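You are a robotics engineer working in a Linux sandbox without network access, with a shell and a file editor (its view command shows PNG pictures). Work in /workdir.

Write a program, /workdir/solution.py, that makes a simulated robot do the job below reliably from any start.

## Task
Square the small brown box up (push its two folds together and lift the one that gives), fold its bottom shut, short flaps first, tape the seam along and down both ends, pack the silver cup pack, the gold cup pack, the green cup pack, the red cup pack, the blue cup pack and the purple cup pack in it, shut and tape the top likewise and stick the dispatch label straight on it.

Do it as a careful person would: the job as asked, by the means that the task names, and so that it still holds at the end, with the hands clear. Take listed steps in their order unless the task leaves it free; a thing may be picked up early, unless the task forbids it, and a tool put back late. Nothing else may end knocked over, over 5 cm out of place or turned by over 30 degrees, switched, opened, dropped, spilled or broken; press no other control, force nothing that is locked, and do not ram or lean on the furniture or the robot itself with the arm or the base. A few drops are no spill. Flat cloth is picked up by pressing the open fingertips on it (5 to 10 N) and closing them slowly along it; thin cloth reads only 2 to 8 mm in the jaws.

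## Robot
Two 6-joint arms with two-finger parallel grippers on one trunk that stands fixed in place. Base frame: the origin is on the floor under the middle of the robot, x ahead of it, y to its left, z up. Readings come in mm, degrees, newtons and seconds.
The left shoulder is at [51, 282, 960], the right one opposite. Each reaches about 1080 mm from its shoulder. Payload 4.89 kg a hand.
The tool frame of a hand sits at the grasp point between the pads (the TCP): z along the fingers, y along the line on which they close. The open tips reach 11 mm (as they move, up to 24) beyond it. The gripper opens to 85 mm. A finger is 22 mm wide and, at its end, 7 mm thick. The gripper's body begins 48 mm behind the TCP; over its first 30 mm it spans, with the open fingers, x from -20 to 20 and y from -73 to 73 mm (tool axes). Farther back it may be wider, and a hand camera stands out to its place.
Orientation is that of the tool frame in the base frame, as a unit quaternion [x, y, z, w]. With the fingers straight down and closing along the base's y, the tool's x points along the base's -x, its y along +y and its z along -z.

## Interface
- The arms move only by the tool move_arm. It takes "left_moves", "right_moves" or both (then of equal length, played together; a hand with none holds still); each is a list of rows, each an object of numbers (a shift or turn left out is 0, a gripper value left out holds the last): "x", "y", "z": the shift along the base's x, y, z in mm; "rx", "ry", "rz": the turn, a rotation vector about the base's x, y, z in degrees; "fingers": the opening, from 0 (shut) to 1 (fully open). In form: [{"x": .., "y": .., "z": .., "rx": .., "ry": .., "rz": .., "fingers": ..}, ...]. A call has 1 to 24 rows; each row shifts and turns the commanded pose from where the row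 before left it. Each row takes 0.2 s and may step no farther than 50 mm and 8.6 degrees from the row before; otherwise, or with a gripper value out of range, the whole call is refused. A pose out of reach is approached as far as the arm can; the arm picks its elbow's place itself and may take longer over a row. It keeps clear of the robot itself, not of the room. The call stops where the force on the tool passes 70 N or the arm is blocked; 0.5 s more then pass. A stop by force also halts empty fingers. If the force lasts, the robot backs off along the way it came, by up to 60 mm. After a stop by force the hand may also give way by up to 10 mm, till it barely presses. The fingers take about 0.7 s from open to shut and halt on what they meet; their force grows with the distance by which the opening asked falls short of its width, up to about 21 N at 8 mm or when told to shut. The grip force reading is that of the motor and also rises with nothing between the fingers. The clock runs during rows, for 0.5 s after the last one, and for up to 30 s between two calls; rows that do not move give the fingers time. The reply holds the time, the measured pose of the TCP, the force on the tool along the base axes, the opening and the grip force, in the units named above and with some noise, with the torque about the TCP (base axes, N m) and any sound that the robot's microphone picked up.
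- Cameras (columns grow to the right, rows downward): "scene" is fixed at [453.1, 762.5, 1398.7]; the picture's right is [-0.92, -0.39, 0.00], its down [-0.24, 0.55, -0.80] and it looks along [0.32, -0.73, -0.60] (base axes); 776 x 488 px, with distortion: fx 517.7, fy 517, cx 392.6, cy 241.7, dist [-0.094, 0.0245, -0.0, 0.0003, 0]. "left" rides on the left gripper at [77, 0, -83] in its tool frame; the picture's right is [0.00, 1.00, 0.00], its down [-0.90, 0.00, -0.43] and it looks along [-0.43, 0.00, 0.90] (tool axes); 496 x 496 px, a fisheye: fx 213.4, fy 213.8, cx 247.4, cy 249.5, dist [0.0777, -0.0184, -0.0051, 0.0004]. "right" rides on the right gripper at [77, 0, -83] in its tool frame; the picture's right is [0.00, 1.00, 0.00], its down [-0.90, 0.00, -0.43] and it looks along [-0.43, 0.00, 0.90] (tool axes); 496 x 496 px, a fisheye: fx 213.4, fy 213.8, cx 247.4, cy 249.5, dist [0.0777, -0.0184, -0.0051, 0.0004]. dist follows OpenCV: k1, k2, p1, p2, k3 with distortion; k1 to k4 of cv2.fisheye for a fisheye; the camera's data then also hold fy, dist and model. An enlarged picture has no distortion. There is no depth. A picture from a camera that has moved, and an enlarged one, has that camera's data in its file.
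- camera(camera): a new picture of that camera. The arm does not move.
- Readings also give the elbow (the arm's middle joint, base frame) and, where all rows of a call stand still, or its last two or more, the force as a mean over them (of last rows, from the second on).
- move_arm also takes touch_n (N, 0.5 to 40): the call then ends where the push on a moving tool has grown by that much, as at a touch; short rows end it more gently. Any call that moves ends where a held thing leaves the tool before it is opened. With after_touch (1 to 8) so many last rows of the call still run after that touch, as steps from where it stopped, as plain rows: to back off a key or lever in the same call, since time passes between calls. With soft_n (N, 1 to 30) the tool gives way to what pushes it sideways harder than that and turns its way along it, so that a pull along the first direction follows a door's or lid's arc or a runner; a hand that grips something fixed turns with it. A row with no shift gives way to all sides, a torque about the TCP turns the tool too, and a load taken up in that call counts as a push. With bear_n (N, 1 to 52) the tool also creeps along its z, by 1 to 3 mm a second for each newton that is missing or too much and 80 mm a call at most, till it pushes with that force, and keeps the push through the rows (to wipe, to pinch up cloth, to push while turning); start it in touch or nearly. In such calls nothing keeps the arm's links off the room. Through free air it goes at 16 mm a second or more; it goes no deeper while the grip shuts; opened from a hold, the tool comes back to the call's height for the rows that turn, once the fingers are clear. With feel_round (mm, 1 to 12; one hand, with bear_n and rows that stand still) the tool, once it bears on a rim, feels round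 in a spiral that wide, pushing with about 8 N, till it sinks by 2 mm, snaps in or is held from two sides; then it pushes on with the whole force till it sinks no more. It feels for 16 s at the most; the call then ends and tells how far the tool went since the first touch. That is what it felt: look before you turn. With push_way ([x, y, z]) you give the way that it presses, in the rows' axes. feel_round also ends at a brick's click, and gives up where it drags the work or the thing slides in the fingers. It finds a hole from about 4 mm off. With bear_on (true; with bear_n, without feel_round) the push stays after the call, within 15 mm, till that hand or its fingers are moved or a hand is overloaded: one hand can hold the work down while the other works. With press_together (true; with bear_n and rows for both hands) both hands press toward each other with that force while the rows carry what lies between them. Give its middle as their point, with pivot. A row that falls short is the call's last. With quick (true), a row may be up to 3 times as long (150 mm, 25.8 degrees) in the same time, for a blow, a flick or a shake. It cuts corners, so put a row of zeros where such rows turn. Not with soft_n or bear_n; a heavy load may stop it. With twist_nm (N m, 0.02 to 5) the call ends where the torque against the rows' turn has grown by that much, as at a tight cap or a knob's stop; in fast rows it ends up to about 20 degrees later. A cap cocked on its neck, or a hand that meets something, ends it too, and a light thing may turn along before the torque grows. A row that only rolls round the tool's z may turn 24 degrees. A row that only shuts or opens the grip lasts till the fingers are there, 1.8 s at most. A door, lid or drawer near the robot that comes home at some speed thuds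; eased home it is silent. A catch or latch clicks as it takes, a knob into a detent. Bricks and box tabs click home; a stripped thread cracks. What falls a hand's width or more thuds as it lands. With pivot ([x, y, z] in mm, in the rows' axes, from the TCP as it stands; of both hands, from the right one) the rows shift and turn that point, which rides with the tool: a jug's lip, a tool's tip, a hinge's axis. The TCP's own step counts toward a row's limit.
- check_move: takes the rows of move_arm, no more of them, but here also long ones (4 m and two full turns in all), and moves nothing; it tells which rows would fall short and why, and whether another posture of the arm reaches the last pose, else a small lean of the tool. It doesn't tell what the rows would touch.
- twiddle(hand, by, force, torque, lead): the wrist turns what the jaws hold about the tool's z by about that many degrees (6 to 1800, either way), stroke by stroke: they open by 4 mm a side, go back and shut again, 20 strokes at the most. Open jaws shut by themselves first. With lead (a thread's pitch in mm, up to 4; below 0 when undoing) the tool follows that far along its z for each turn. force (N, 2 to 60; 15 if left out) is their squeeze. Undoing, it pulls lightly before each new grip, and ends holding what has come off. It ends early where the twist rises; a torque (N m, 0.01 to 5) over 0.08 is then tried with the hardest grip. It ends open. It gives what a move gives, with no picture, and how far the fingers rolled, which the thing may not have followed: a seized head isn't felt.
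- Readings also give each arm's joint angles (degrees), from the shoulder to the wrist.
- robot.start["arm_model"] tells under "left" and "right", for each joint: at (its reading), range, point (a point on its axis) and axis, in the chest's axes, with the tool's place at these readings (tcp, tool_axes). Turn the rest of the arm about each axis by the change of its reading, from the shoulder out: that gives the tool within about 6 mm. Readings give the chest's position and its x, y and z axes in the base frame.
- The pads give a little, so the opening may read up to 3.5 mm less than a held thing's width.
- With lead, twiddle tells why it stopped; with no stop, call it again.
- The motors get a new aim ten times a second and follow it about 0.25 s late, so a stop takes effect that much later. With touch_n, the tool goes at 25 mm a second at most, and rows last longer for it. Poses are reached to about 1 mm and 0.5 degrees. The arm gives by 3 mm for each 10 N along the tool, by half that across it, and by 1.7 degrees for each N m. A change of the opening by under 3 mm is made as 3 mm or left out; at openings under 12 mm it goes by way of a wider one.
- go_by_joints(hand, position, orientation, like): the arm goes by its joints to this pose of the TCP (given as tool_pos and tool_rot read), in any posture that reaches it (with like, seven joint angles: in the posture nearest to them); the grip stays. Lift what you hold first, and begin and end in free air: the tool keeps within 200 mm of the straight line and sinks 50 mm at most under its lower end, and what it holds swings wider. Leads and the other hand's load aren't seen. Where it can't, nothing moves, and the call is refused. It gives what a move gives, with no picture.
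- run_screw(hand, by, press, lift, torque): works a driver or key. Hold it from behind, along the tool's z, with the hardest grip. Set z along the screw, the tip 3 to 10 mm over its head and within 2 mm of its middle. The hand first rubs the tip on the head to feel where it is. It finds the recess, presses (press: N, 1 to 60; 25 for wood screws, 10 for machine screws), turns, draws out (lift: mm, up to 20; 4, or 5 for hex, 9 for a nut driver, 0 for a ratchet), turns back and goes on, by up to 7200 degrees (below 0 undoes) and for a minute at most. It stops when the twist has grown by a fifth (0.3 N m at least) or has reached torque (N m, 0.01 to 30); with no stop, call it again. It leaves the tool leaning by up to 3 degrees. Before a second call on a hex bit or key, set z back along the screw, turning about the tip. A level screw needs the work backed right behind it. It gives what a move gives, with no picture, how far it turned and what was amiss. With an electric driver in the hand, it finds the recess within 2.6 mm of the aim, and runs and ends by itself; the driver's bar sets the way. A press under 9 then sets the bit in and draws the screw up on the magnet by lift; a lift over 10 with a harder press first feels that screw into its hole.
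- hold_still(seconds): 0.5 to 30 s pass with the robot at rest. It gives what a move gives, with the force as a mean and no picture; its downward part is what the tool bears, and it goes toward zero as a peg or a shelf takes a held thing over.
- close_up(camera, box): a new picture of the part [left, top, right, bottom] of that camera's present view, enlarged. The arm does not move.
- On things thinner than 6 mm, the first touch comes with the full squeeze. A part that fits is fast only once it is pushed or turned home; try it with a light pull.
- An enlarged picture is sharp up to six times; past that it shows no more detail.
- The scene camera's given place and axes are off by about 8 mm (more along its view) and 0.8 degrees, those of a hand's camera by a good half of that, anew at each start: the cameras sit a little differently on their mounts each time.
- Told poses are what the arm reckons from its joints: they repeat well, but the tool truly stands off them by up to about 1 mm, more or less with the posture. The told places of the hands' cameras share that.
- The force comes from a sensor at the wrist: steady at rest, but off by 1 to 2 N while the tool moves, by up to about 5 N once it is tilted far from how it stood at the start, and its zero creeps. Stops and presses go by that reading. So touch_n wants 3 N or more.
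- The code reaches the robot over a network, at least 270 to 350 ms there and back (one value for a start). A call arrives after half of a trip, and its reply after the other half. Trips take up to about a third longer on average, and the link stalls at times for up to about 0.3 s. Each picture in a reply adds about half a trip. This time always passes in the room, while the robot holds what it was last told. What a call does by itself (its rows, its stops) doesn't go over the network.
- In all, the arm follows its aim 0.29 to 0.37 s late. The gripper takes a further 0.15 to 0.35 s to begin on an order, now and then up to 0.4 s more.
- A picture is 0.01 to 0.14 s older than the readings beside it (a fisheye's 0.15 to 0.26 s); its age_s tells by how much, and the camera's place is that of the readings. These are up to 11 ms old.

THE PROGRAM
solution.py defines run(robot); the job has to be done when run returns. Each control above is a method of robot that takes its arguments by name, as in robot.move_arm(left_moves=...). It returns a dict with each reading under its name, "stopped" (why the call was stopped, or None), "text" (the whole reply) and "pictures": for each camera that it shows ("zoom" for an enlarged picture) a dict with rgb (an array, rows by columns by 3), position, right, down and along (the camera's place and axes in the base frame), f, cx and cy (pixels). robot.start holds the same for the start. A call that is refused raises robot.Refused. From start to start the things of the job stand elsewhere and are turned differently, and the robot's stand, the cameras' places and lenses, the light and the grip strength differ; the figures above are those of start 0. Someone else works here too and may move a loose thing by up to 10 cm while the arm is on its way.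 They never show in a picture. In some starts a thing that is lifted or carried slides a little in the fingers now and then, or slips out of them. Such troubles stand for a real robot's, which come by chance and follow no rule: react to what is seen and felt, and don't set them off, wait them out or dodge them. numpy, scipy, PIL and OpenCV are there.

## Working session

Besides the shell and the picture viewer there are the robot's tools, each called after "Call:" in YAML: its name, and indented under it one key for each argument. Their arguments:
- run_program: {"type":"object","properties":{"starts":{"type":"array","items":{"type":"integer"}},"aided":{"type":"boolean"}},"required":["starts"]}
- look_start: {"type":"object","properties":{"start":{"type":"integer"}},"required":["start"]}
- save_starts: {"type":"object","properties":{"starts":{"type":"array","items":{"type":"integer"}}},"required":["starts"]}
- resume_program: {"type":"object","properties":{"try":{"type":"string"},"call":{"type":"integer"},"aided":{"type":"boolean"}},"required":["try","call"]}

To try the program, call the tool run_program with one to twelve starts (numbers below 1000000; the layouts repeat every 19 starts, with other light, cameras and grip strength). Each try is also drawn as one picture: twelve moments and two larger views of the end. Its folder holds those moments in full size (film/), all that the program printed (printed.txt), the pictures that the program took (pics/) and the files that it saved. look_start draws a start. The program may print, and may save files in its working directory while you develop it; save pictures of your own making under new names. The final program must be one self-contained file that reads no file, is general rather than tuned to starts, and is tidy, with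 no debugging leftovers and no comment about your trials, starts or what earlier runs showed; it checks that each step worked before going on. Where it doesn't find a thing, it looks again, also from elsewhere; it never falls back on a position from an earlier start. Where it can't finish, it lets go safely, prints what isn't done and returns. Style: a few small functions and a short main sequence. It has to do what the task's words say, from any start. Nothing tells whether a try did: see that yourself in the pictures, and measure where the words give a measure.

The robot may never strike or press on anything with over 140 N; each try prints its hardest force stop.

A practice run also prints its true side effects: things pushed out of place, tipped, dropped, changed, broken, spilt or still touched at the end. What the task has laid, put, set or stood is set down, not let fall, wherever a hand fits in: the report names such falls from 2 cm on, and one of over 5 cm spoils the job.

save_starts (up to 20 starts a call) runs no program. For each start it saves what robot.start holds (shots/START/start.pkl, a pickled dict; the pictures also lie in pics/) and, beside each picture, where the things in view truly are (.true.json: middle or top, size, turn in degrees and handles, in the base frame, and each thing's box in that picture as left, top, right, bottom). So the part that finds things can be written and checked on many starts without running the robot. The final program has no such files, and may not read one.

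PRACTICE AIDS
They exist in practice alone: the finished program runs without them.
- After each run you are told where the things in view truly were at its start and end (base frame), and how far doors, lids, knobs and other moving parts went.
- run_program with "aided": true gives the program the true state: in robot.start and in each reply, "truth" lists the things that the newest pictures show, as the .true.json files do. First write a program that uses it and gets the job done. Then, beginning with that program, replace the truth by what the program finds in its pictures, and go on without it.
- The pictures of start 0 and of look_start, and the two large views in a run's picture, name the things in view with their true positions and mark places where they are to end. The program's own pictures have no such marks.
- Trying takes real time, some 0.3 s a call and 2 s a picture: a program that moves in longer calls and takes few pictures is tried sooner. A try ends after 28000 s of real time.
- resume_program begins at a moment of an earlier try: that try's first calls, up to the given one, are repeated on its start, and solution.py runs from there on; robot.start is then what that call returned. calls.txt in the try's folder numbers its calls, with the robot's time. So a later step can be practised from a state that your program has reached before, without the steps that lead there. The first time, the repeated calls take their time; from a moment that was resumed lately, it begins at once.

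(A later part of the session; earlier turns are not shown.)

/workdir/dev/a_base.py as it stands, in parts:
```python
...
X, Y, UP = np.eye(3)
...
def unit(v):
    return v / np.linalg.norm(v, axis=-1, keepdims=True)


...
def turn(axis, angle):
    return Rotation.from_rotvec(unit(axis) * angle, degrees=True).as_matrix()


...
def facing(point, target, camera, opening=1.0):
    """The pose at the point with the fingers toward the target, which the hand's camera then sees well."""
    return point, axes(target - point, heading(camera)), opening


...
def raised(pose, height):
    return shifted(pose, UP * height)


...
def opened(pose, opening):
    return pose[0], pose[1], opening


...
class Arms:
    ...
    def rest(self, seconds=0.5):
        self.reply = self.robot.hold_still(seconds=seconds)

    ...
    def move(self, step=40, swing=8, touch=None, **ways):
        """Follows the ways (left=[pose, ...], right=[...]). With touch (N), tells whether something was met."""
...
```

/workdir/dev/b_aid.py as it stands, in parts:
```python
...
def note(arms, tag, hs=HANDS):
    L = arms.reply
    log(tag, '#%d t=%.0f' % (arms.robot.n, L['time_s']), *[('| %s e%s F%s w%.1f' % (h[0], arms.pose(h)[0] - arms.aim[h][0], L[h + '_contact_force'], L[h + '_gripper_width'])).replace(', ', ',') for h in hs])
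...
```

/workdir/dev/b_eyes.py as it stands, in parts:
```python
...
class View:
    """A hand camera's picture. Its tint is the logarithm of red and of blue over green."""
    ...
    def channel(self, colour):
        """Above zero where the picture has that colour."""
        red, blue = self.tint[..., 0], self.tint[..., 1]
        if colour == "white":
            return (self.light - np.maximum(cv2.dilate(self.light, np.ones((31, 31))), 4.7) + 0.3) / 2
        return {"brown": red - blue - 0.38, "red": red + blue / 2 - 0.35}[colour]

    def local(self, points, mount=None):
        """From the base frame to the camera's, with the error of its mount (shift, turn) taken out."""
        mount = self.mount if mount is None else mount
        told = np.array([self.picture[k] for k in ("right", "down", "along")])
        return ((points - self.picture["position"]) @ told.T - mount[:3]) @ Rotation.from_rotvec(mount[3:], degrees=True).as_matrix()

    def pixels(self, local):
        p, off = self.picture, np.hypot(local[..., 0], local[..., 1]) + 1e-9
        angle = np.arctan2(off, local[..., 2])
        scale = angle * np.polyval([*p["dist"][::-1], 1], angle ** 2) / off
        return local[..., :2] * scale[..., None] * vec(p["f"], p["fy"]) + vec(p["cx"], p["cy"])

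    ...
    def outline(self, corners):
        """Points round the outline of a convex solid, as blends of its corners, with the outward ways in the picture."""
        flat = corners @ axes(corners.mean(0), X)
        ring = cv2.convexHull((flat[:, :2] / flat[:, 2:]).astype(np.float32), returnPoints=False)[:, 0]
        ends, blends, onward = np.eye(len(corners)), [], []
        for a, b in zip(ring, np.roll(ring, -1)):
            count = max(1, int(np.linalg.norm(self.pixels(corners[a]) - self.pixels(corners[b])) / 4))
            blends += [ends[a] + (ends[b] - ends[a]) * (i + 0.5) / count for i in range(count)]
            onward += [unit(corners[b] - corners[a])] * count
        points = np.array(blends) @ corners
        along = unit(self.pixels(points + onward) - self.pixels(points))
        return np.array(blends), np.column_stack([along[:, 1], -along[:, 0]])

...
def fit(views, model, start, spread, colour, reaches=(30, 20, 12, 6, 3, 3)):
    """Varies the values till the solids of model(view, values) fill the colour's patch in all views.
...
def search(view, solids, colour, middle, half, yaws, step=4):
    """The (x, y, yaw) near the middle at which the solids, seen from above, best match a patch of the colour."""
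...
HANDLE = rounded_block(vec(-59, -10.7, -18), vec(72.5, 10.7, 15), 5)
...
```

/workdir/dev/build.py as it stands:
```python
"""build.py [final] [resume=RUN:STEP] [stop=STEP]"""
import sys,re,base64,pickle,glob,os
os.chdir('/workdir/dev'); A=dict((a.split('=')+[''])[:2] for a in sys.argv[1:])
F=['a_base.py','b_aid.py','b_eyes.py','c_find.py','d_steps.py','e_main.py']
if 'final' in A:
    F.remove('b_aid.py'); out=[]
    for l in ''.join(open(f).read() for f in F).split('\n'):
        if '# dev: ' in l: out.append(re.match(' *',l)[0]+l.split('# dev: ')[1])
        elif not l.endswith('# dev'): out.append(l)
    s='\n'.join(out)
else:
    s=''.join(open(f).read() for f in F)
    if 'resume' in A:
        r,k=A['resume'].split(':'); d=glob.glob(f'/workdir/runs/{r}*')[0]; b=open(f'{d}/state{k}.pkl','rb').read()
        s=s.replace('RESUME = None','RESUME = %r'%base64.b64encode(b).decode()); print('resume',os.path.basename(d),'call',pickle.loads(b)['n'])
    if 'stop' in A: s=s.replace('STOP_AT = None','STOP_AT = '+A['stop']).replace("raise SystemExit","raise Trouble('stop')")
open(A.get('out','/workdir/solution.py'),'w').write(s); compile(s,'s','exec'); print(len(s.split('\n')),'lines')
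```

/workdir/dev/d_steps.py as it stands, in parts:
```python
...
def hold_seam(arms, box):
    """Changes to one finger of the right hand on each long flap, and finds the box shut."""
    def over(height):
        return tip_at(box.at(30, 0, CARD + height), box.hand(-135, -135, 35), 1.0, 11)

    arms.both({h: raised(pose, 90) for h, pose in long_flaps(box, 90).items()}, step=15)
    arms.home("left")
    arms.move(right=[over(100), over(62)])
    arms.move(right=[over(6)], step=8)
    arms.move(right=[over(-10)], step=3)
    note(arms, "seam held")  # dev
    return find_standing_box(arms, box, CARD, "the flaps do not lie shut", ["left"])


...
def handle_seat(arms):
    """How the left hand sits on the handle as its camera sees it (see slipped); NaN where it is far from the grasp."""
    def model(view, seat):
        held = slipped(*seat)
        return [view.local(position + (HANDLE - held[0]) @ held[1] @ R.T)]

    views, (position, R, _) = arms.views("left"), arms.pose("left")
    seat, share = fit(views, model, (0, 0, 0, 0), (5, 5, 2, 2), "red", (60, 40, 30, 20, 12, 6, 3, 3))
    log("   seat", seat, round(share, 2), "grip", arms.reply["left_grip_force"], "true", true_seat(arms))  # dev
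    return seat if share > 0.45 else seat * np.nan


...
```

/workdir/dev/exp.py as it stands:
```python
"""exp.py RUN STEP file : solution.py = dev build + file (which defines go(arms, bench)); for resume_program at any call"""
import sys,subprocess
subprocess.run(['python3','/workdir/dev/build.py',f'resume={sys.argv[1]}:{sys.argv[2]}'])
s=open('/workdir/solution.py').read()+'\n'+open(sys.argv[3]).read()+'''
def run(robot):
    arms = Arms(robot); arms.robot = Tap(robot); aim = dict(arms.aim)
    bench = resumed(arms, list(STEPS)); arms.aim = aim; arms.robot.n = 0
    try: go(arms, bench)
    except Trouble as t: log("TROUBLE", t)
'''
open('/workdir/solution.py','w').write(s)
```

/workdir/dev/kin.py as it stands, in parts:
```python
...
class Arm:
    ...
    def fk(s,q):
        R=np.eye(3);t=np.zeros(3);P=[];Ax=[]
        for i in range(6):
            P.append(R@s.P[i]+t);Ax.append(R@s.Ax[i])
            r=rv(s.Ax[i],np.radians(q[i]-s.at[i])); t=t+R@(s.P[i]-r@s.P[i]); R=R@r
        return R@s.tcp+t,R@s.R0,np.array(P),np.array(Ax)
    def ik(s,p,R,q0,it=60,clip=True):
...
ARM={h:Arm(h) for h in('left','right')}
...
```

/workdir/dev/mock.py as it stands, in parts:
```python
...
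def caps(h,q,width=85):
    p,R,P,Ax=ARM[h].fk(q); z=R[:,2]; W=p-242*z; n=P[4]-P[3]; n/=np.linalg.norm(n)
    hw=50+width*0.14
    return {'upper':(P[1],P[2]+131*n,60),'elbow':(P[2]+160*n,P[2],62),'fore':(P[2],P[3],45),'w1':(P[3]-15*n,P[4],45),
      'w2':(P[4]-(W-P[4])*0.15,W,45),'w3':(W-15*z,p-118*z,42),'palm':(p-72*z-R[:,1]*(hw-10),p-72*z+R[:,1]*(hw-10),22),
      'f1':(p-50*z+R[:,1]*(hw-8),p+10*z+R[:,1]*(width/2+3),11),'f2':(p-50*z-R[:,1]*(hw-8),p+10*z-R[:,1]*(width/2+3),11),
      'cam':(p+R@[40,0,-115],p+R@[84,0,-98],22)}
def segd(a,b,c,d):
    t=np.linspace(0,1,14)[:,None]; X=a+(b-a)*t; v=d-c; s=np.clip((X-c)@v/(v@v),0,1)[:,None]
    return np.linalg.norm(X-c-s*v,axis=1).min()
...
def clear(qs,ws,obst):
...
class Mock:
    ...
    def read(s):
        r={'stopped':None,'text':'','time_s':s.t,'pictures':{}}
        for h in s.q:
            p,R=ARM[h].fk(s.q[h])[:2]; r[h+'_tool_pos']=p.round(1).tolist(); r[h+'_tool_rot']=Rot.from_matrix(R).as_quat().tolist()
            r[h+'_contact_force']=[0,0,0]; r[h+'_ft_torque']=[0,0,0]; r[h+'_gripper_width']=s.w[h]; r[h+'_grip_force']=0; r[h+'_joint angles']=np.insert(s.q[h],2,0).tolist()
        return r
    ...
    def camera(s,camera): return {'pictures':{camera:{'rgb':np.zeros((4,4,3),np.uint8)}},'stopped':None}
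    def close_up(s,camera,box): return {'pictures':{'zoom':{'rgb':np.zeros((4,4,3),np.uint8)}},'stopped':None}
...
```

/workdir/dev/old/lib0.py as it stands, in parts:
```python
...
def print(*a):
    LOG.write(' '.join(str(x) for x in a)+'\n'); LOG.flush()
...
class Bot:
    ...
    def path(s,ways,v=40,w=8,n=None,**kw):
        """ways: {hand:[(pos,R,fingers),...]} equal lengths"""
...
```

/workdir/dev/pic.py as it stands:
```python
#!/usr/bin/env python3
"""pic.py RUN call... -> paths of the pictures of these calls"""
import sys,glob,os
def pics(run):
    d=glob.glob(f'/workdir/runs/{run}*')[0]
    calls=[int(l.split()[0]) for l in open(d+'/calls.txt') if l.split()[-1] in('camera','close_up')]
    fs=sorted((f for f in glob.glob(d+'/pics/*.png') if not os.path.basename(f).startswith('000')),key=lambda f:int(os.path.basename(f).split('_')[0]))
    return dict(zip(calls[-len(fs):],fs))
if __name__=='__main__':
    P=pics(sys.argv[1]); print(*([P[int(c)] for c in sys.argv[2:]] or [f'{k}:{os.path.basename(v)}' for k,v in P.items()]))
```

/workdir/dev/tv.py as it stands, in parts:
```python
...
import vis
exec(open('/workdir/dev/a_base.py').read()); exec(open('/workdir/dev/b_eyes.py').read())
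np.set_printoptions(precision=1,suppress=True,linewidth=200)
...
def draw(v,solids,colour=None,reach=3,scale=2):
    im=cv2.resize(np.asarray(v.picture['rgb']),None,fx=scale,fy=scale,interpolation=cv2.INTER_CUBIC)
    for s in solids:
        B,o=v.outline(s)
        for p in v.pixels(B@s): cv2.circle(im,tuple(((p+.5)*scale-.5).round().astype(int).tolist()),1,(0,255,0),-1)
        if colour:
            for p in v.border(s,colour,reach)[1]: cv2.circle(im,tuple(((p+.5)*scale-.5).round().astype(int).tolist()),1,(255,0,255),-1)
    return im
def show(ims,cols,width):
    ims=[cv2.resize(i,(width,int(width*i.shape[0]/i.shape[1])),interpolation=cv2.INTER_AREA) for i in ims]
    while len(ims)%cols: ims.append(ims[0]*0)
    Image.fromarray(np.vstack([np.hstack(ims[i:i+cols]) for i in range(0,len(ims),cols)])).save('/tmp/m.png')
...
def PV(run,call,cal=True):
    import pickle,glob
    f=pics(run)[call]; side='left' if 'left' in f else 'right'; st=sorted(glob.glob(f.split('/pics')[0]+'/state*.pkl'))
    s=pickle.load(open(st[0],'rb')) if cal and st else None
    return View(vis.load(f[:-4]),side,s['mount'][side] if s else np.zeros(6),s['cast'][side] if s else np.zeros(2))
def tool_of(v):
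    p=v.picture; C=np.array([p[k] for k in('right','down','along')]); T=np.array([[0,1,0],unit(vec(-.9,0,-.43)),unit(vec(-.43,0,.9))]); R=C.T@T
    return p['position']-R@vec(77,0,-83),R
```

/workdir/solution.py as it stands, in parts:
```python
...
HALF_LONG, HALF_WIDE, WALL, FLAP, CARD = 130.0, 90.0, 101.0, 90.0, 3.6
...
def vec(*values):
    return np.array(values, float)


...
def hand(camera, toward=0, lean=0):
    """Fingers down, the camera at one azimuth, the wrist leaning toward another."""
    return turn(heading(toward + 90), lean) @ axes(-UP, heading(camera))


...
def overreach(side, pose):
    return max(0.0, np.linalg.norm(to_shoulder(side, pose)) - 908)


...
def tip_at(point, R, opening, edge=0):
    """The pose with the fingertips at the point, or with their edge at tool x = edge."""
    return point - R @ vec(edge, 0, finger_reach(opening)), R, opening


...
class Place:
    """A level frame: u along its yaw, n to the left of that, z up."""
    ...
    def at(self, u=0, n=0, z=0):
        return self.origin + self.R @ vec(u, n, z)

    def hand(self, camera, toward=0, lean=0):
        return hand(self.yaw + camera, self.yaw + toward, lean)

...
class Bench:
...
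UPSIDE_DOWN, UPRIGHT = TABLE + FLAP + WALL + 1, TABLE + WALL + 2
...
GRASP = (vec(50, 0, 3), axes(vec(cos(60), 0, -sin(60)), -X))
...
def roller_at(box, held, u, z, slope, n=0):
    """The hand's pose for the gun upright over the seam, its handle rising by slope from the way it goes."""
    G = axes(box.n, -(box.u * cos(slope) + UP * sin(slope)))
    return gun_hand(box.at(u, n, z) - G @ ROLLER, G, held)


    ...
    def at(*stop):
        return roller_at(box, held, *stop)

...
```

View /tmp/m.png

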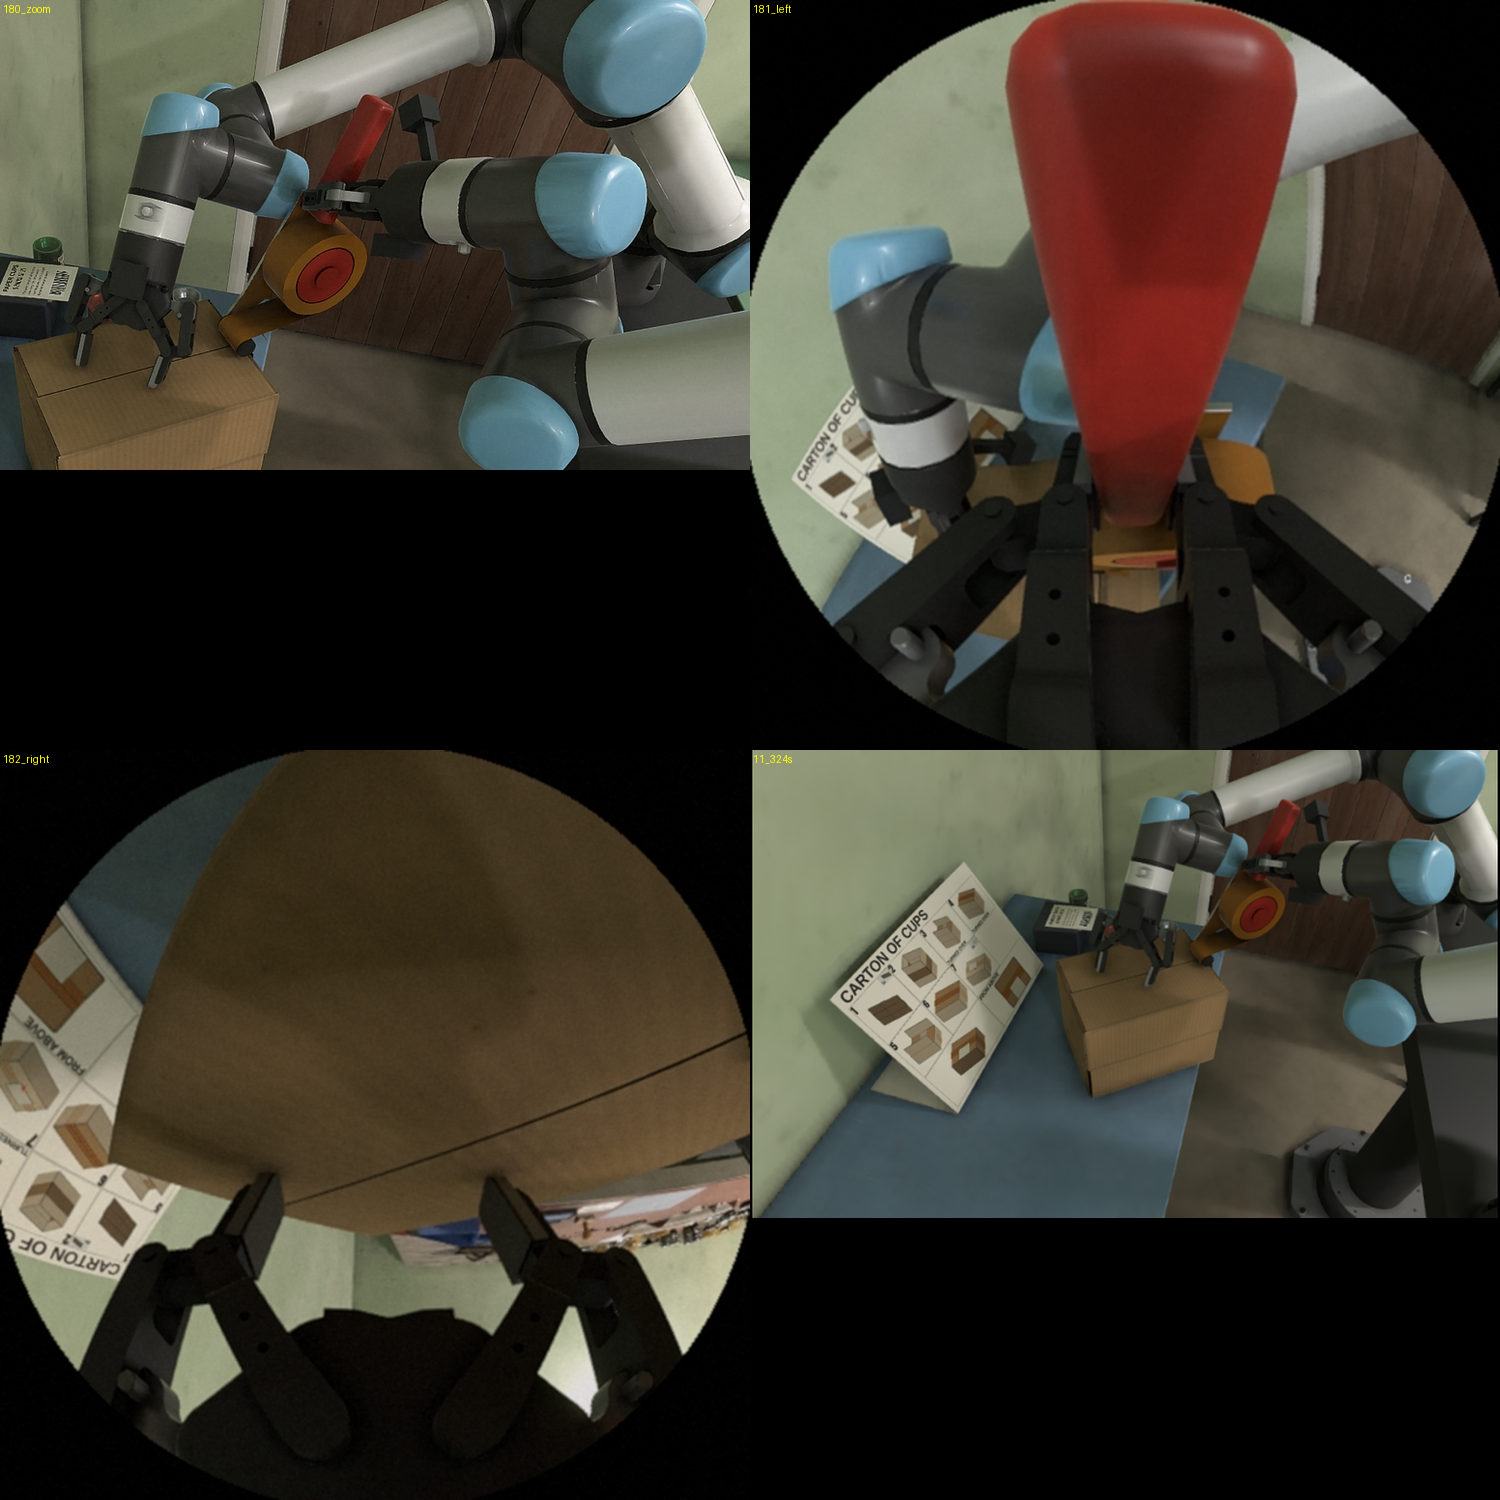

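```bash
cd /workdir/dev; python3 build.py >/dev/null; cat > /tmp/t.py <<'EOF'
import os; os.makedirs('/tmp/mock',exist_ok=True); os.chdir('/tmp/mock')
import mock; from kin import ARM
exec(open('/workdir/solution.py').read())
def guncaps(q):
    p,R=ARM['left'].fk(q)[:2]; G=R@GRASP[1].T; o=p-G@GRASP[0]; P=lambda *v:o+G@vec(*v)
    return {'handle':(P(-50,0,0),P(72,0,0),17),'roll':(P(129,25,-12),P(129,25,12),55),'nose':(P(190,-15,-20),P(190,-15,20),28),'roller':(P(237,-34,-25),P(237,-34,25),12)}
def cl(ql,qr,wr=85):
    L={**mock.caps('left',ql,22),**guncaps(ql)}; R=mock.caps('right',qr,wr)
    return sorted((round(mock.segd(a,b,c,d)-r-s),n+'/'+m) for n,(a,b,r) in L.items() for m,(c,d,s) in R.items())
ql=np.array([18.9,4.8,125.7,191.9,68.5,147.7]); qr=np.array([25,48.2,61.7,131,61.5,-52])
if __name__=='__main__':
  print(cl(ql,qr)[:5])
  for z in (UPSIDE_DOWN,UPRIGHT):
    box=Place(705,150,z,36)
    def L(stops):
        out=[];q=ql
        for s in stops: q,e=ARM['left'].ik(*roller_at(box,GRASP,*s)[:2],q); out.append(q)
        return out
    A=L([(-175,35,110),(-158,-55,110),(-137,-55,110),(-137,-4,110),(-140,18,110),(-122,21,108),(-122,9,108),(-100,8,105)])
    B=L([(-100,8,105),(-50,8,92),(0,8,80),(60,8,61),(120,8,42),(150,2,35),(135,-58,35),(135,-58,50)])
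    for u,cam,tw,ln in ((30,-135,-135,35),(45,-135,-135,35),(45,-135,-125,35),(45,-135,-115,35),(45,-120,-120,35),(45,-135,-135,45),(45,-125,-110,45),(60,-135,-120,40),(30,-125,-110,45),(30,-135,-100,35),(30,-135,-135,25)):
        pose=tip_at(box.at(u,0,CARD),box.hand(cam,tw,ln),1.0,11); q,e=ARM['right'].ik(*pose[:2],qr)
        print(z,u,cam,tw,ln,round(e),q.round(),min(cl(a,q)[0] for a in A))
    for u,n,cam,tw,ln in ((-10,-58,-125,-125,35),(-10,-58,-115,-115,40)):
        pose=tip_at(box.at(u,n,CARD),box.hand(cam,tw,ln),0.0,11); q,e=ARM['right'].ik(*pose[:2],qr)
        print(' beside',z,u,cam,tw,ln,round(e),q.round(),[cl(a,q,0)[0] for a in B])
EOF
./py /tmp/t.py
```

```text
[(4, 'roll/w2'), (15, 'f2/w2'), (15, 'roll/w1'), (18, 'handle/w2'), (23, 'f2/w1')]
932.0 30 -135 -135 35 0 [ 25.  48.  61. 131.  62. -50.] (2, 'roll/w2')
932.0 45 -135 -135 35 0 [ 25.  50.  57. 129.  62. -50.] (5, 'roll/w2')
932.0 45 -135 -125 35 0 [ 25.  53.  51. 120.  58. -52.] (27, 'roll/w2')
932.0 45 -135 -115 35 0 [ 24.  56.  43. 108.  56. -54.] (50, 'roll/w2')
932.0 45 -120 -120 35 0 [ 24.  54.  48. 115.  57. -68.] (37, 'roll/w2')
932.0 45 -135 -135 45 0 [ 23.  50.  64. 142.  53. -48.] (-4, 'roll/w2')
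932.0 45 -125 -110 45 0 [ 22.  57.  45. 107.  45. -67.] (60, 'roll/w2')
932.0 60 -135 -120 40 0 [ 23.  56.  46. 116.  52. -53.] (41, 'roll/w2')
932.0 30 -125 -110 45 0 [ 21.  54.  50. 109.  45. -68.] (54, 'roll/w2')
932.0 30 -135 -100 35 0 [ 24.  60.  33.  91.  55. -58.] (68, 'palm/elbow')
932.0 30 -135 -135 25 0 [ 28.  51.  52. 118.  70. -51.] (1, 'f2/w2')
 beside 932.0 -10 -125 -125 35 0 [ 19.  43.  66. 122.  57. -68.] [(40, 'nose/palm'), (2, 'roll/palm'), (0, 'roll/palm'), (51, 'nose/f2'), (109, 'roller/f2'), (139, 'roller/f2'), (137, 'roll/f2'), (110, 'roll/f2')]
 beside 932.0 -10 -115 -115 40 0 [ 17.  46.  62. 113.  50. -82.] [(49, 'nose/f1'), (16, 'nose/f1'), (12, 'nose/f1'), (51, 'nose/f2'), (110, 'roller/f2'), (139, 'roller/f2'), (136, 'roll/f2'), (109, 'roll/f2')]
843.0 30 -135 -135 35 0 [ 25.  54.  65. 140.  62. -50.] (2, 'roll/w2')
843.0 45 -135 -135 35 0 [ 25.  56.  61. 138.  62. -50.] (5, 'roll/w2')
843.0 45 -135 -125 35 0 [ 25.  58.  56. 129.  58. -52.] (27, 'roll/w2')
843.0 45 -135 -115 35 0 [ 24.  60.  49. 118.  56. -54.] (50, 'roll/w2')
843.0 45 -120 -120 35 0 [ 24.  58.  53. 124.  57. -68.] (37, 'roll/w2')
843.0 45 -135 -135 45 0 [ 23.  56.  67. 151.  53. -48.] (-4, 'roll/w2')
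843.0 45 -125 -110 45 0 [ 22.  61.  49. 116.  45. -67.] (60, 'roll/w2')
843.0 60 -135 -120 40 0 [ 23.  61.  51. 125.  52. -53.] (41, 'roll/w2')
843.0 30 -125 -110 45 0 [ 21.  59.  54. 119.  45. -68.] (54, 'roll/w2')
843.0 30 -135 -100 35 0 [ 24.  63.  40. 102.  55. -58.] (62, 'cam/elbow')
843.0 30 -135 -135 25 0 [ 28.  55.  57. 128.  70. -51.] (1, 'f2/w2')
 beside 843.0 -10 -125 -125 35 0 [ 19.  49.  71. 131.  57. -68.] [(40, 'nose/palm'), (2, 'roll/palm'), (0, 'roll/palm'), (51, 'nose/f2'), (109, 'roller/f2'), (139, 'roller/f2'), (137, 'roll/f2'), (110, 'roll/f2')]
 beside 843.0 -10 -115 -115 40 0 [ 17.  51.  67. 123.  50. -82.] [(49, 'nose/f1'), (16, 'nose/f1'), (12, 'nose/f1'), (51, 'nose/f2'), (110, 'roller/f2'), (139, 'roller/f2'), (136, 'roll/f2'), (109, 'roll/f2')]
```

```bash
cd /workdir/dev; cat > /tmp/t.py <<'EOF'
from tv import *
exec(open('/workdir/dev/d_steps.py').read().split('def gun_hand')[0].split('# ---------------------------------------------------------------- taping')[1])
ims=[]
for run,c in (('041_start21',123),('041_start21',150),('041_start26',123)):
    v=PV(run,c); p,R=tool_of(v); s=v.local(p+(HANDLE-GRASP[0])@GRASP[1]@R.T)
    ims.append(draw(v,[s],'red',30)); ch=v.channel('red'); ims.append(cv2.resize(np.dstack([np.clip(128+150*ch,0,255).astype(np.uint8)]*3),(992,992))); print(v.mount, v.picture['rgb'][150,250], v.tint[150,250])
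show([ims[0],ims[2],ims[4],ims[1],ims[3],ims[5]],3,500)
EOF
./py /tmp/t.py
```

```text
[ 0.3 -2.5 10.6  0.2  0.   0.2] [25  3  3] [1.1 0. ]
[ 0.3 -2.5 10.6  0.2  0.   0.2] [25  3  1] [ 1.1 -0.1]
[-0.4  5.7  1.1 -0.1  0.3  0. ] [124  39  25] [ 1.1 -0.3]
```

View /tmp/m.png

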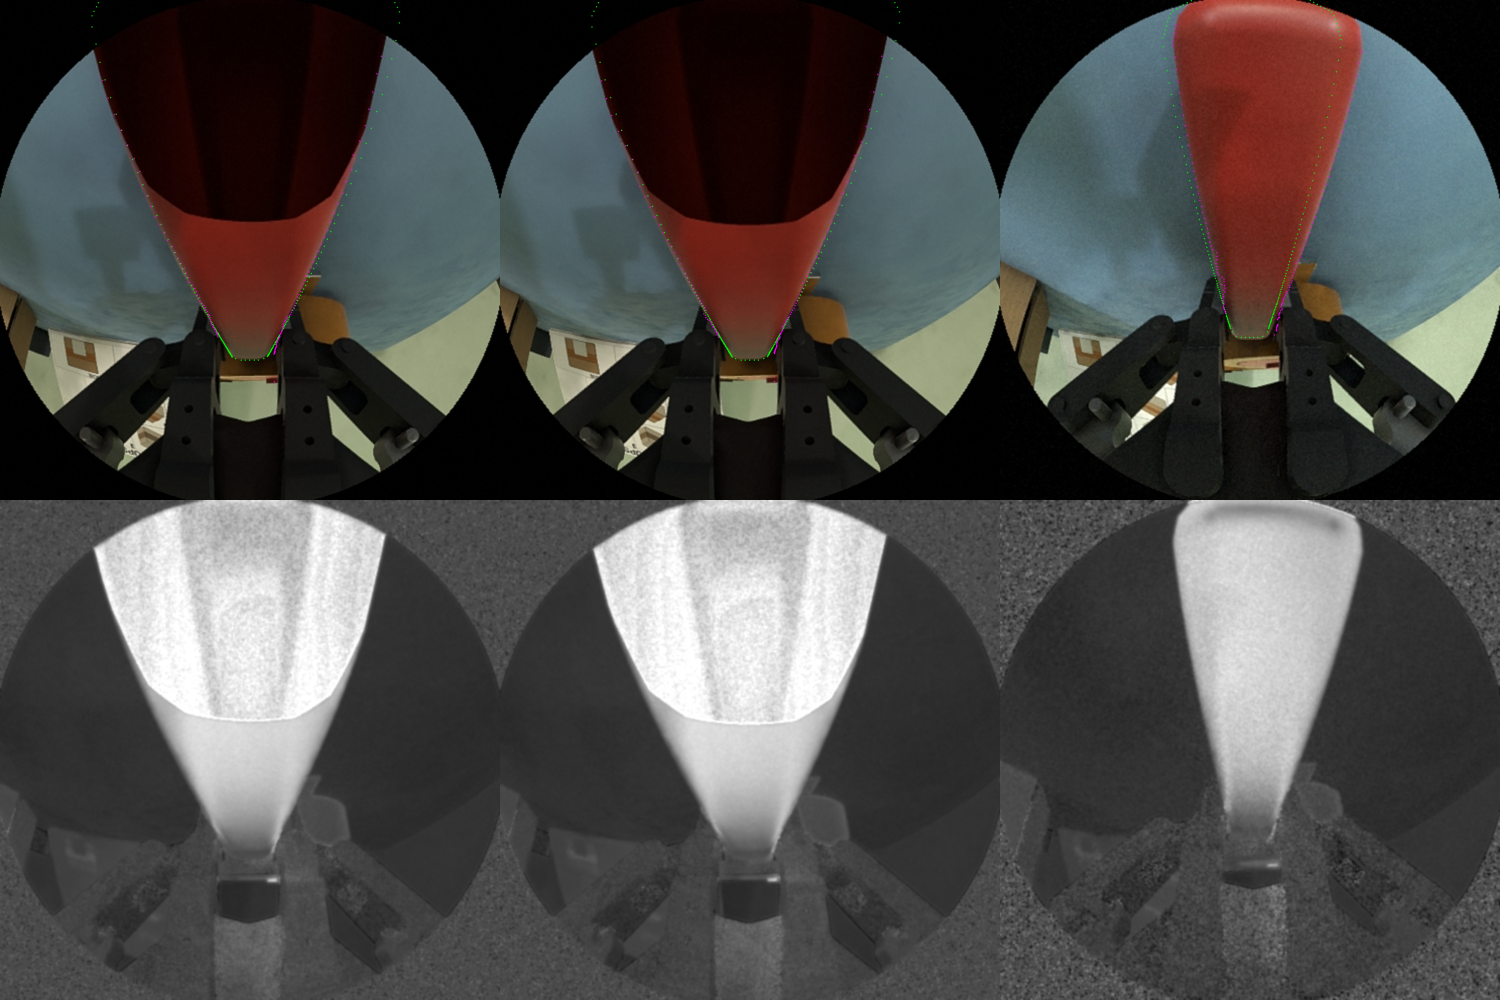

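```bash
cd /workdir/dev; python3 - <<'EOF'
s=open('b_eyes.py').read()
old=s[s.index("            count = max(1, int(np.linalg.norm(self.pixels(corners[a])"):s.index("        points = np.array(blends) @ corners")]
new='''            count = max(1, int(np.linalg.norm(self.pixels(corners[a]) - self.pixels(corners[b])) / 4))
            mixes = [(count - i - 0.5) * ends[a] + (i + 0.5) * ends[b] for i in range(count)] / np.linalg.norm(corners, axis=1)
            blends += list(mixes / mixes.sum(1, keepdims=True))
            onward += [unit(corners[b] - corners[a])] * count
'''
open('b_eyes.py','w').write(s.replace(old,new))
s=open('d_steps.py').read()
s=s.replace('''    def over(height):
        return tip_at(box.at(30, 0, CARD + height), box.hand(-135, -135, 35), 1.0, 11)
''','''    def over(height, way=-135):
        return tip_at(box.at(38, 0, CARD + height), box.hand(way, way, 35), 1.0, 11)
''').replace('''    arms.move(right=[over(6)], step=8)
    arms.move(right=[over(-10)], step=3)''','''    arms.move(right=[over(28), over(6, -119)], step=8, swing=4)
    arms.move(right=[over(-10, -119)], step=3)''')
open('d_steps.py','w').write(s)
EOF
cat > /tmp/t.py <<'EOF'
from tv import *
import re,glob,os
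exec(open('/workdir/dev/d_steps.py').read().split('def gun_hand')[0].split('# ---------------------------------------------------------------- taping')[1])
def slipped(slide, swing, aside=0, twist=0): return GRASP[0] + vec(slide, aside, 0), turn(Y, swing) @ turn(UP, twist) @ GRASP[1]
for d in sorted(glob.glob('/workdir/runs/041_*')):
    run=os.path.basename(d); out=[]
    for c,f in pics(run).items():
        if 'left' not in f: continue
        v=PV(run,c)
        if (v.channel('red')[100:250,235:260]>0.3).mean()<0.9: continue
        p,R=tool_of(v)
        def model(view,seat):
            held=slipped(*seat); return [view.local(p+(HANDLE-held[0])@held[1]@R.T)]
        q,sh=fit([v],model,(0,0,0,0),(5,5,2,2),'red',(60,40,30,20,12,6,3,3)); out.append('%.0f,%.0f/%.2f'%(q[0],q[1],sh))
        if len(out)>=8: break
    print(run[4:],*out)
EOF
OMP_NUM_THREADS=1 ./py /tmp/t.py; cd ../runs; for f in 038_*/log.txt 041_*/log.txt; do python3 - $f <<'EOF'
import sys,re,numpy as np
t=open(sys.argv[1]).read(); o=[]
for seg in t.split('== STEP')[1:]:
    if 'tape the' not in seg[:20] or 'roll [150' not in seg: continue
    F=lambda l:np.array(eval(re.search(r'F(\[.*?\])',l)[1])); L=seg[seg.index('roll [150'):].split('\n'); z=F(L[0]); s='g%s '%re.search(r'grip ([\d]+)',seg)[1]
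    for l in L[1:]:
        if l.startswith('roll'): d=F(l)-z; s+='[%s: %.1f w%s] '%(l.split(']')[0].split()[-1],np.linalg.norm(d),l.split('w')[-1])
        elif 'snap' in l and 'heard' in l: s+='<'+l.split('heard: ')[1].replace(', ','+')+'> '
    o.append(s)
if o: print(sys.argv[1][:11],' || '.join(o))
EOF
done
```

```text
start21 0,6/0.34 0,0/0.53 0,0/0.38 1,-0/0.62 0,6/0.35 1,0/0.76 0,3/0.60 0,1/0.81
start24 2,0/0.28 0,-1/0.90 0,-0/0.87 0,-1/0.83 -0,-1/0.90 2,2/0.29 0,-2/0.88 -0,-2/0.86
start26 -0,-1/0.84 0,-1/0.85 -0,-1/0.93 0,0/0.90 -1,-2/0.86 -3,5/0.31 -1,-1/0.86 -3,-0/0.69
start27 -4,0/0.35 -2,-0/0.86 0,1/0.84 4,1/0.92 3,1/0.89 -2,1/0.87
start28 -3,2/0.34 -2,-1/0.87 -0,-1/0.83 -3,-1/0.83 -2,0/0.87 -3,-2/0.83 -4,2/0.34 -2,-1/0.85
start29 0,0/0.88 -0,1/0.83 -1,0/0.90 -0,3/0.90 -0,2/0.85
start30 5,8/0.34 -1,1/0.89 -1,1/0.91 -2,0/0.73 -2,-1/0.89 5,7/0.33 -0,1/0.89 0,2/0.86
start31 1,8/0.28 1,0/0.89 1,0/0.86 0,-0/0.87 0,-0/0.84 -2,-2/0.87 1,9/0.29 -0,-0/0.89
start33 0,-1/0.89 0,1/0.87 -5,-5/0.77 -5,-5/0.50 -5,-6/0.79 -0,-1/0.89 0,0/0.78 -3,-3/0.81
start35 -1,-1/0.83 -0,1/0.84 -1,0/0.91 -0,3/0.88 -1,2/0.86 -1,-1/0.82 -3,0/0.62 -0,0/0.94
start36 2,2/0.28 -1,-0/0.86 -0,1/0.88 -0,1/0.83 0,2/0.89 -1,0/0.86 3,2/0.30 -0,-1/0.89
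start38 2,3/0.28 1,0/0.89 1,0/0.80 1,-0/0.78 1,-1/0.88 3,3/0.28 0,0/0.87 -0,-0/0.84
038_start22 g29 [35.: 6.3 w22.6] <snap> [50.: 6.2 w22.6]  || g29 <rip+snap+rip> [35.: 5.7 w22.2] <snap> [50.: 9.0 w22.6] 
038_start25 g33 [35.: 6.6 w22.5] <snap> [50.: 8.1 w22.5]  || g34 <rip+snap+rip> [35.: 7.9 w22.5] <snap> [50.: 7.5 w22.5] 
038_start26 g26 [35.: 7.2 w23.1] <snap> [50.: 5.5 w23.1]  || g26 <rip+snap+rip> [35.: 6.5 w22.4] <snap> [50.: 5.4 w22.4] 
038_start28 g24 [35.: 6.7 w22.7] <snap> [50.: 7.0 w23.0] 
038_start30 g35 [35.: 5.5 w22.4] <snap> [50.: 4.0 w22.4] 
038_start33 g41 [35.: 7.5 w22.4] <snap> [50.: 7.5 w22.4]  || g41 <rip+snap+rip> [35.: 5.6 w22.1] <snap> [50.: 6.8 w22.1] 
038_start35 g39 [35.: 7.5 w22.4] <snap> [50.: 7.2 w22.4] 
038_start36 g23 <snap> 
038_start37 g45 [35.: 7.6 w22.1] <snap> [50.: 5.9 w22.4]  || g45 <rip+snap+rip> [35.: 7.9 w22.1] <snap> [50.: 5.8 w22.1] 
038_start46 g27 [35.: 5.7 w22.8] <snap> [50.: 5.3 w22.8]  || g28 <rip+snap+rip> [35.: 5.6 w22.4] <snap> [50.: 8.4 w22.8] 
041_start21 g24 [35.: 5.0 w22.9] <snap> [50.: 8.5 w23.9]  || g24 <rip+snap+rip> [35.: 5.9 w23.2] <snap> [50.: 13.6 w24.5] 
041_start24 g21 [35.: 3.7 w24.1] <snap> [50.: 11.5 w24.8]  || g21 <rip+snap+rip> [35.: 4.5 w24.1] [50.: 14.5 w25.6] [50.: 14.6 w25.6] [50.: 13.4 w25.6] <snap> 
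041_start26 g26 [35.: 6.3 w22.4] <snap> [50.: 8.4 w24.1]  || g26 <rip+snap+rip> [35.: 6.2 w22.8] <snap> [50.: 14.6 w24.1] 
041_start27 g33 [35.: 5.9 w22.2] <snap> [50.: 10.7 w23.8] 
041_start28 g25 [35.: 6.8 w23.0] <snap> [50.: 10.4 w24.3]  || g24 <rip+snap+rip> [35.: 5.7 w22.7] <rip+snap> [50.: 10.7 w23.7] 
041_start29 g30 [35.: 7.4 w22.4] <snap> [50.: 10.8 w24.0] 
041_start30 g35 [35.: 6.1 w22.4] <snap> [50.: 8.4 w23.2]  || g36 <rip+snap+rip> [35.: 8.3 w22.8] <snap> [50.: 15.2 w23.6] 
041_start31 g24 [35.: 5.8 w22.9] <snap> [50.: 12.7 w24.4]  || g24 <rip+snap+rip> [35.: 5.8 w23.5] [50.: 15.4 w25.2] <snap+rip> [50.: 15.8 w25.2] <snap+rip> [50.: 15.7 w25.6] <snap> 
041_start33 g41 [35.: 6.6 w22.4] <snap> [50.: 9.0 w22.8]  || g41 <rip+snap+rip> [35.: 9.1 w22.4] <rip+snap> [50.: 17.1 w22.8] 
041_start35 g38 [35.: 7.7 w22.4] <snap> [50.: 7.8 w23.1]  || g38 <rip+snap+rip> [35.: 7.1 w22.4] <snap> [50.: 15.4 w23.1] 
041_start36 g22 [35.: 4.8 w23.2] <snap> [50.: 5.6 w23.9]  || g23 <rip+snap+rip> [35.: 4.9 w23.2] <snap> [50.: 12.3 w24.3] 
041_start38 g20 [35.: 3.5 w24.8] <snap> [50.: 13.8 w26.9]  || g19 <rip+snap+rip> [35.: 4.6 w23.4] [50.: 14.0 w24.8] [50.: 12.9 w25.5] [50.: 14.8 w25.9] <snap> 
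```

```bash
cd /workdir/dev; sed -i 's/return seat if share > 0.45 else seat \* np.nan/return seat if share > 0.3 else seat * np.nan/' d_steps.py; cat > /tmp/x.py <<'EOF'
def go(arms, bench):
    box = bench.box; held = GRASP
    arms.aim['left'] = roller_at(box, held, 130.9, -60, 35); arms.aim['right'] = opened(arms.aim['right'], 0)
    look = facing(box.at(140, -125, -5), box.at(150, 0, -45), box.yaw - 90, 1.0)
    arms.move(right=[raised(arms.aim['right'], 60), raised(look, 90), look])
    def see(tag):
        arms.rest(); note(arms, tag, ['left'])
        p = arms.robot.camera(camera='right')['pictures']['right']; v = View(p, 'right', arms.mount['right'], arms.cast['right']); c = v.pixels(v.local(box.at(145, -20, -45)))
        arms.robot.close_up(camera='right', box=[int(c[0] - 60), int(c[1] - 60), int(c[0] + 60), int(c[1] + 60)])
    see('start')
    for u, z, b in ((131, -60, 40), (131, -60, 45), (132, -60, 50), (136, -60, 52), (140, -60, 52), (145, -60, 52), (152, -60, 52), (167, -55, 52)):
        arms.move(left=[roller_at(box, held, u, z, b)], step=3, swing=4); see((u, z, b))
EOF
python3 exp.py 041_start24 7 /tmp/x.py
```

```text
resume 041_start24 call 387
1281 lines
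```

Call:
resume_program:
  try: "041_start24"
  call: 433

```text
start 24: the program ran to its end; ended at 886 s after 1 calls; force stops 0; side effects: cups tape gun is still touched; picture: runs/043_start24/film.png
truly, at the start (base frame, mm): small brown box middle [752.0, 251.0, 742.0], turned -90.0 degrees; silver cup pack middle [703.0, -103.0, 774.0], turned -166.0 degrees; small brown box inside top [707.0, 251.0, 833.0], turned -90.0 degrees; gold cup pack middle [838.0, -208.0, 774.0], turned 6.0 degrees; green cup pack middle [844.0, -101.0, 774.0], turned -126.0 degrees; red cup pack middle [675.0, -177.0, 774.0], turned -2.0 degrees; blue cup pack middle [740.0, -262.0, 774.0], turned -75.0 degrees; purple cup pack middle [838.0, -293.0, 774.0], turned -32.0 degrees; dispatch label middle [1008.0, -129.0, 815.0], turned -85.0 degrees; small brown box front bottom flap middle [655.0, 250.0, 742.0], turned to 0.0 degrees (shut 90.0, open 0.0); small brown box left bottom flap middle [659.0, 290.0, 749.0], turned to 0.0 degrees (shut 90.0, open 0.0); small brown box back bottom flap middle [657.0, 70.0, 752.0], turned to 0.0 degrees (shut 90.0, open 0.0); small brown box left wall middle [751.0, 291.0, 749.0], turned to 2.0 degrees (shut 90.0, open 0.0); small brown box back wall middle [753.0, 71.0, 752.0], turned to 178.0 degrees (shut 90.0, open 0.0); small brown box left top flap middle [844.0, 292.0, 749.0], turned to 0.0 degrees (shut 90.0, open 0.0); small brown box front top flap middle [848.0, 252.0, 742.0], turned to 0.0 degrees (shut 90.0, open 0.0)
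truly, at the end (base frame, mm): small brown box middle [647.0, 219.0, 792.0], turned 36.0 degrees; silver cup pack middle [689.0, 135.0, 777.0], turned 25.0 degrees; small brown box inside top [701.0, 144.0, 748.0], turned 36.0 degrees; gold cup pack middle [683.0, 194.0, 777.0], turned 89.0 degrees; green cup pack middle [743.0, 110.0, 777.0], turned 158.0 degrees; red cup pack middle [634.0, 93.0, 781.0], turned -170.0 degrees; blue cup pack middle [627.0, 153.0, 781.0], turned 25.0 degrees; purple cup pack middle [688.0, 70.0, 781.0], turned -110.0 degrees; dispatch label middle [1008.0, -129.0, 815.0], turned -85.0 degrees; red tape gun middle [880.0, 278.0, 903.0], turned -145.0 degrees; small brown box back top flap middle [730.0, 108.0, 843.0], turned to 90.2 degrees (shut 90.0, open 0.0); small brown box right top flap middle [772.0, 195.0, 837.0], turned to 92.7 degrees (shut 90.0, open 0.0); small brown box back wall middle [757.0, 71.0, 792.0], turned to 90.9 degrees (shut 90.0, open 0.0); small brown box right wall middle [809.0, 222.0, 792.0], turned to 89.1 degrees (shut 90.0, open 0.0); small brown box front top flap middle [674.0, 182.0, 843.0], turned to 90.2 degrees (shut 90.0, open 0.0); carton leaflet middle [1052.0, 182.0, 873.0], turned -89.0 degrees
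truly, parts that move: small brown box front bottom flap turns from 90 (shut) to 0 (open) degrees: 0 at the start, 0 to 90.4 on the way, 90 at the end; small brown box left bottom flap turns from 90 (shut) to 0 (open) degrees: 0 at the start, -2.8 to 155.2 on the way, 89.8 at the end; small brown box back bottom flap turns from 90 (shut) to 0 (open) degrees: 0 at the start, 0 to 90.4 on the way, 90 at the end; small brown box left wall turns from 90 (shut) to 0 (open) degrees: 2 at the start, 2 to 135 on the way, 89.1 at the end; small brown box back wall turns from 90 (shut) to 0 (open) degrees: 178 at the start, 45 to 178 on the way, 90.9 at the end; small brown box left top flap turns from 90 (shut) to 0 (open) degrees: 0 at the start, 0 to 104.2 on the way, 90 at the end; small brown box front top flap turns from 90 (shut) to 0 (open) degrees: 0 at the start, 0 to 90.5 on the way, 90.2 at the end; small brown box back top flap turns from 90 (shut) to 0 (open) degrees: 0 at the start, -0.5 to 90.3 on the way, 90.2 at the end
```

```bash
cd /workdir/dev; cat ../runs/043_start24/log.txt | cut -c1-400
```

```text
TROUBLE a pose is out of reach
```

```bash
cd /workdir/dev; cat > /tmp/t.py <<'EOF'
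import os; os.chdir('/tmp/mock')
import mock; from kin import ARM
exec(open('/workdir/solution.py').read())
box=Place(703,147,843,36); q0=np.array([19,49,71,131,57,-68.]); ql=ARM['left'].ik(*roller_at(box,GRASP,131,-60,35)[:2],np.array([-20,50,60,150,90,100.]),200)
print(ql)
for at,h in (((110,-110,30),(-45,-125,30)),((120,-100,30),(-40,-140,35)),((130,-110,20),(-60,-140,35)),((130,-90,20),(-30,-140,40))):
    pose=(box.at(*at),box.hand(*h),1.0); q,e=ARM['right'].ik(*pose[:2],q0,200); print(at,h,q.round(),round(e),overreach('right',pose),(pose[0]+pose[1]@vec(77,0,-83)-box.origin)@box.R, mock.clear({'left':ql[0],'right':q},{'left':22,'right':85},{})[0])
EOF
./py /tmp/t.py
```

```text
(array([-17.3,  57.8,  56.8,  93.5,  17.9, 126.7]), np.float64(0.00022822769278685846))
(110, -110, 30) (-45, -125, 30) [  19.   72.   22.  104.   62. -149.] 0 3.5149043212893503 [ 141.7 -197.    95.2] (np.float64(63.71263104234541), 'Lw3/fore')
(120, -100, 30) (-40, -140, 35) [  20.   67.   37.  125.   62. -150.] 0 0.0 [ 140.7 -181.7  105.7] (np.float64(63.71263104234541), 'Lw3/fore')
(130, -110, 20) (-60, -140, 35) [  20.   70.   33.  123.   61. -131.] 0 0.0 [ 133.9 -205.7   80.3] (np.float64(63.71263104234541), 'Lw3/fore')
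(130, -90, 20) (-30, -140, 40) [  20.   68.   38.  132.   58. -159.] 0 0.0 [ 151.1 -166.8  100.5] (np.float64(63.71263104234541), 'Lw3/fore')
```

```bash
cd /workdir/dev; sed -i 's/    look = facing.*/    look = (box.at(135, -90, 10), box.hand(-30, -140, 40), 1.0)/; s/raised(look, 90), look\]/raised(look, 70), look]/; s/c\[\([01]\)\] \([+-]\) 60/c[\1] \2 50/g' /tmp/x.py; python3 exp.py 041_start24 7 /tmp/x.py
```

```text
resume 041_start24 call 387
1281 lines
```

Call:
resume_program:
  try: "041_start24"
  call: 433

```text
start 24: the program ran to its end; ended at 923 s after 36 calls; force stops 0; side effects: cups tape gun is still touched; picture: runs/044_start24/film.png
truly, at the start (base frame, mm): small brown box middle [752.0, 251.0, 742.0], turned -90.0 degrees; silver cup pack middle [703.0, -103.0, 774.0], turned -166.0 degrees; small brown box inside top [707.0, 251.0, 833.0], turned -90.0 degrees; gold cup pack middle [838.0, -208.0, 774.0], turned 6.0 degrees; green cup pack middle [844.0, -101.0, 774.0], turned -126.0 degrees; red cup pack middle [675.0, -177.0, 774.0], turned -2.0 degrees; blue cup pack middle [740.0, -262.0, 774.0], turned -75.0 degrees; purple cup pack middle [838.0, -293.0, 774.0], turned -32.0 degrees; dispatch label middle [1008.0, -129.0, 815.0], turned -85.0 degrees; small brown box front bottom flap middle [655.0, 250.0, 742.0], turned to 0.0 degrees (shut 90.0, open 0.0); small brown box left bottom flap middle [659.0, 290.0, 749.0], turned to 0.0 degrees (shut 90.0, open 0.0); small brown box back bottom flap middle [657.0, 70.0, 752.0], turned to 0.0 degrees (shut 90.0, open 0.0); small brown box left wall middle [751.0, 291.0, 749.0], turned to 2.0 degrees (shut 90.0, open 0.0); small brown box back wall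 middle [753.0, 71.0, 752.0], turned to 178.0 degrees (shut 90.0, open 0.0); small brown box left top flap middle [844.0, 292.0, 749.0], turned to 0.0 degrees (shut 90.0, open 0.0); small brown box front top flap middle [848.0, 252.0, 742.0], turned to 0.0 degrees (shut 90.0, open 0.0)
truly, at the end (base frame, mm): small brown box middle [641.0, 215.0, 792.0], turned 36.0 degrees; dispatch label middle [1008.0, -129.0, 815.0], turned -85.0 degrees; red tape gun middle [877.0, 275.0, 930.0], turned -143.0 degrees; small brown box right wall middle [803.0, 217.0, 792.0], turned to 89.1 degrees (shut 90.0, open 0.0); small brown box right top flap middle [766.0, 190.0, 837.0], turned to 92.6 degrees (shut 90.0, open 0.0); small brown box right bottom flap middle [766.0, 190.0, 745.0], turned to 89.7 degrees (shut 90.0, open 0.0); small brown box back top flap middle [723.0, 104.0, 843.0], turned to 90.2 degrees (shut 90.0, open 0.0); small brown box back wall middle [750.0, 66.0, 792.0], turned to 90.9 degrees (shut 90.0, open 0.0); carton leaflet middle [1052.0, 182.0, 873.0], turned -89.0 degrees; small brown box front top flap middle [668.0, 177.0, 843.0], turned to 90.2 degrees (shut 90.0, open 0.0); small brown box left top flap middle [625.0, 91.0, 839.0], turned to 89.9 degrees (shut 90.0, open 0.0); small brown box left wall middle [588.0, 64.0, 792.0], turned to 89.1 degrees (shut 90.0, open 0.0); label feeder middle [1034.0, -127.0, 777.0], turned -85.0 degrees
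truly, parts that move: small brown box front bottom flap turns from 90 (shut) to 0 (open) degrees: 0 at the start, 0 to 0 on the way, 0 at the end; small brown box left bottom flap turns from 90 (shut) to 0 (open) degrees: 0 at the start, 0 to 0 on the way, 0 at the end; small brown box back bottom flap turns from 90 (shut) to 0 (open) degrees: 0 at the start, 0 to 0 on the way, 0 at the end; small brown box left wall turns from 90 (shut) to 0 (open) degrees: 2 at the start, 2 to 89.1 on the way, 89.1 at the end; small brown box back wall turns from 90 (shut) to 0 (open) degrees: 178 at the start, 90.9 to 178 on the way, 90.9 at the end; small brown box left top flap turns from 90 (shut) to 0 (open) degrees: 0 at the start, 0 to 90 on the way, 89.9 at the end; small brown box front top flap turns from 90 (shut) to 0 (open) degrees: 0 at the start, 0 to 90.2 on the way, 90.2 at the end; small brown box back top flap turns from 90 (shut) to 0 (open) degrees: 90.3 at the start, 90.2 to 90.3 on the way, 90.2 at the end
```

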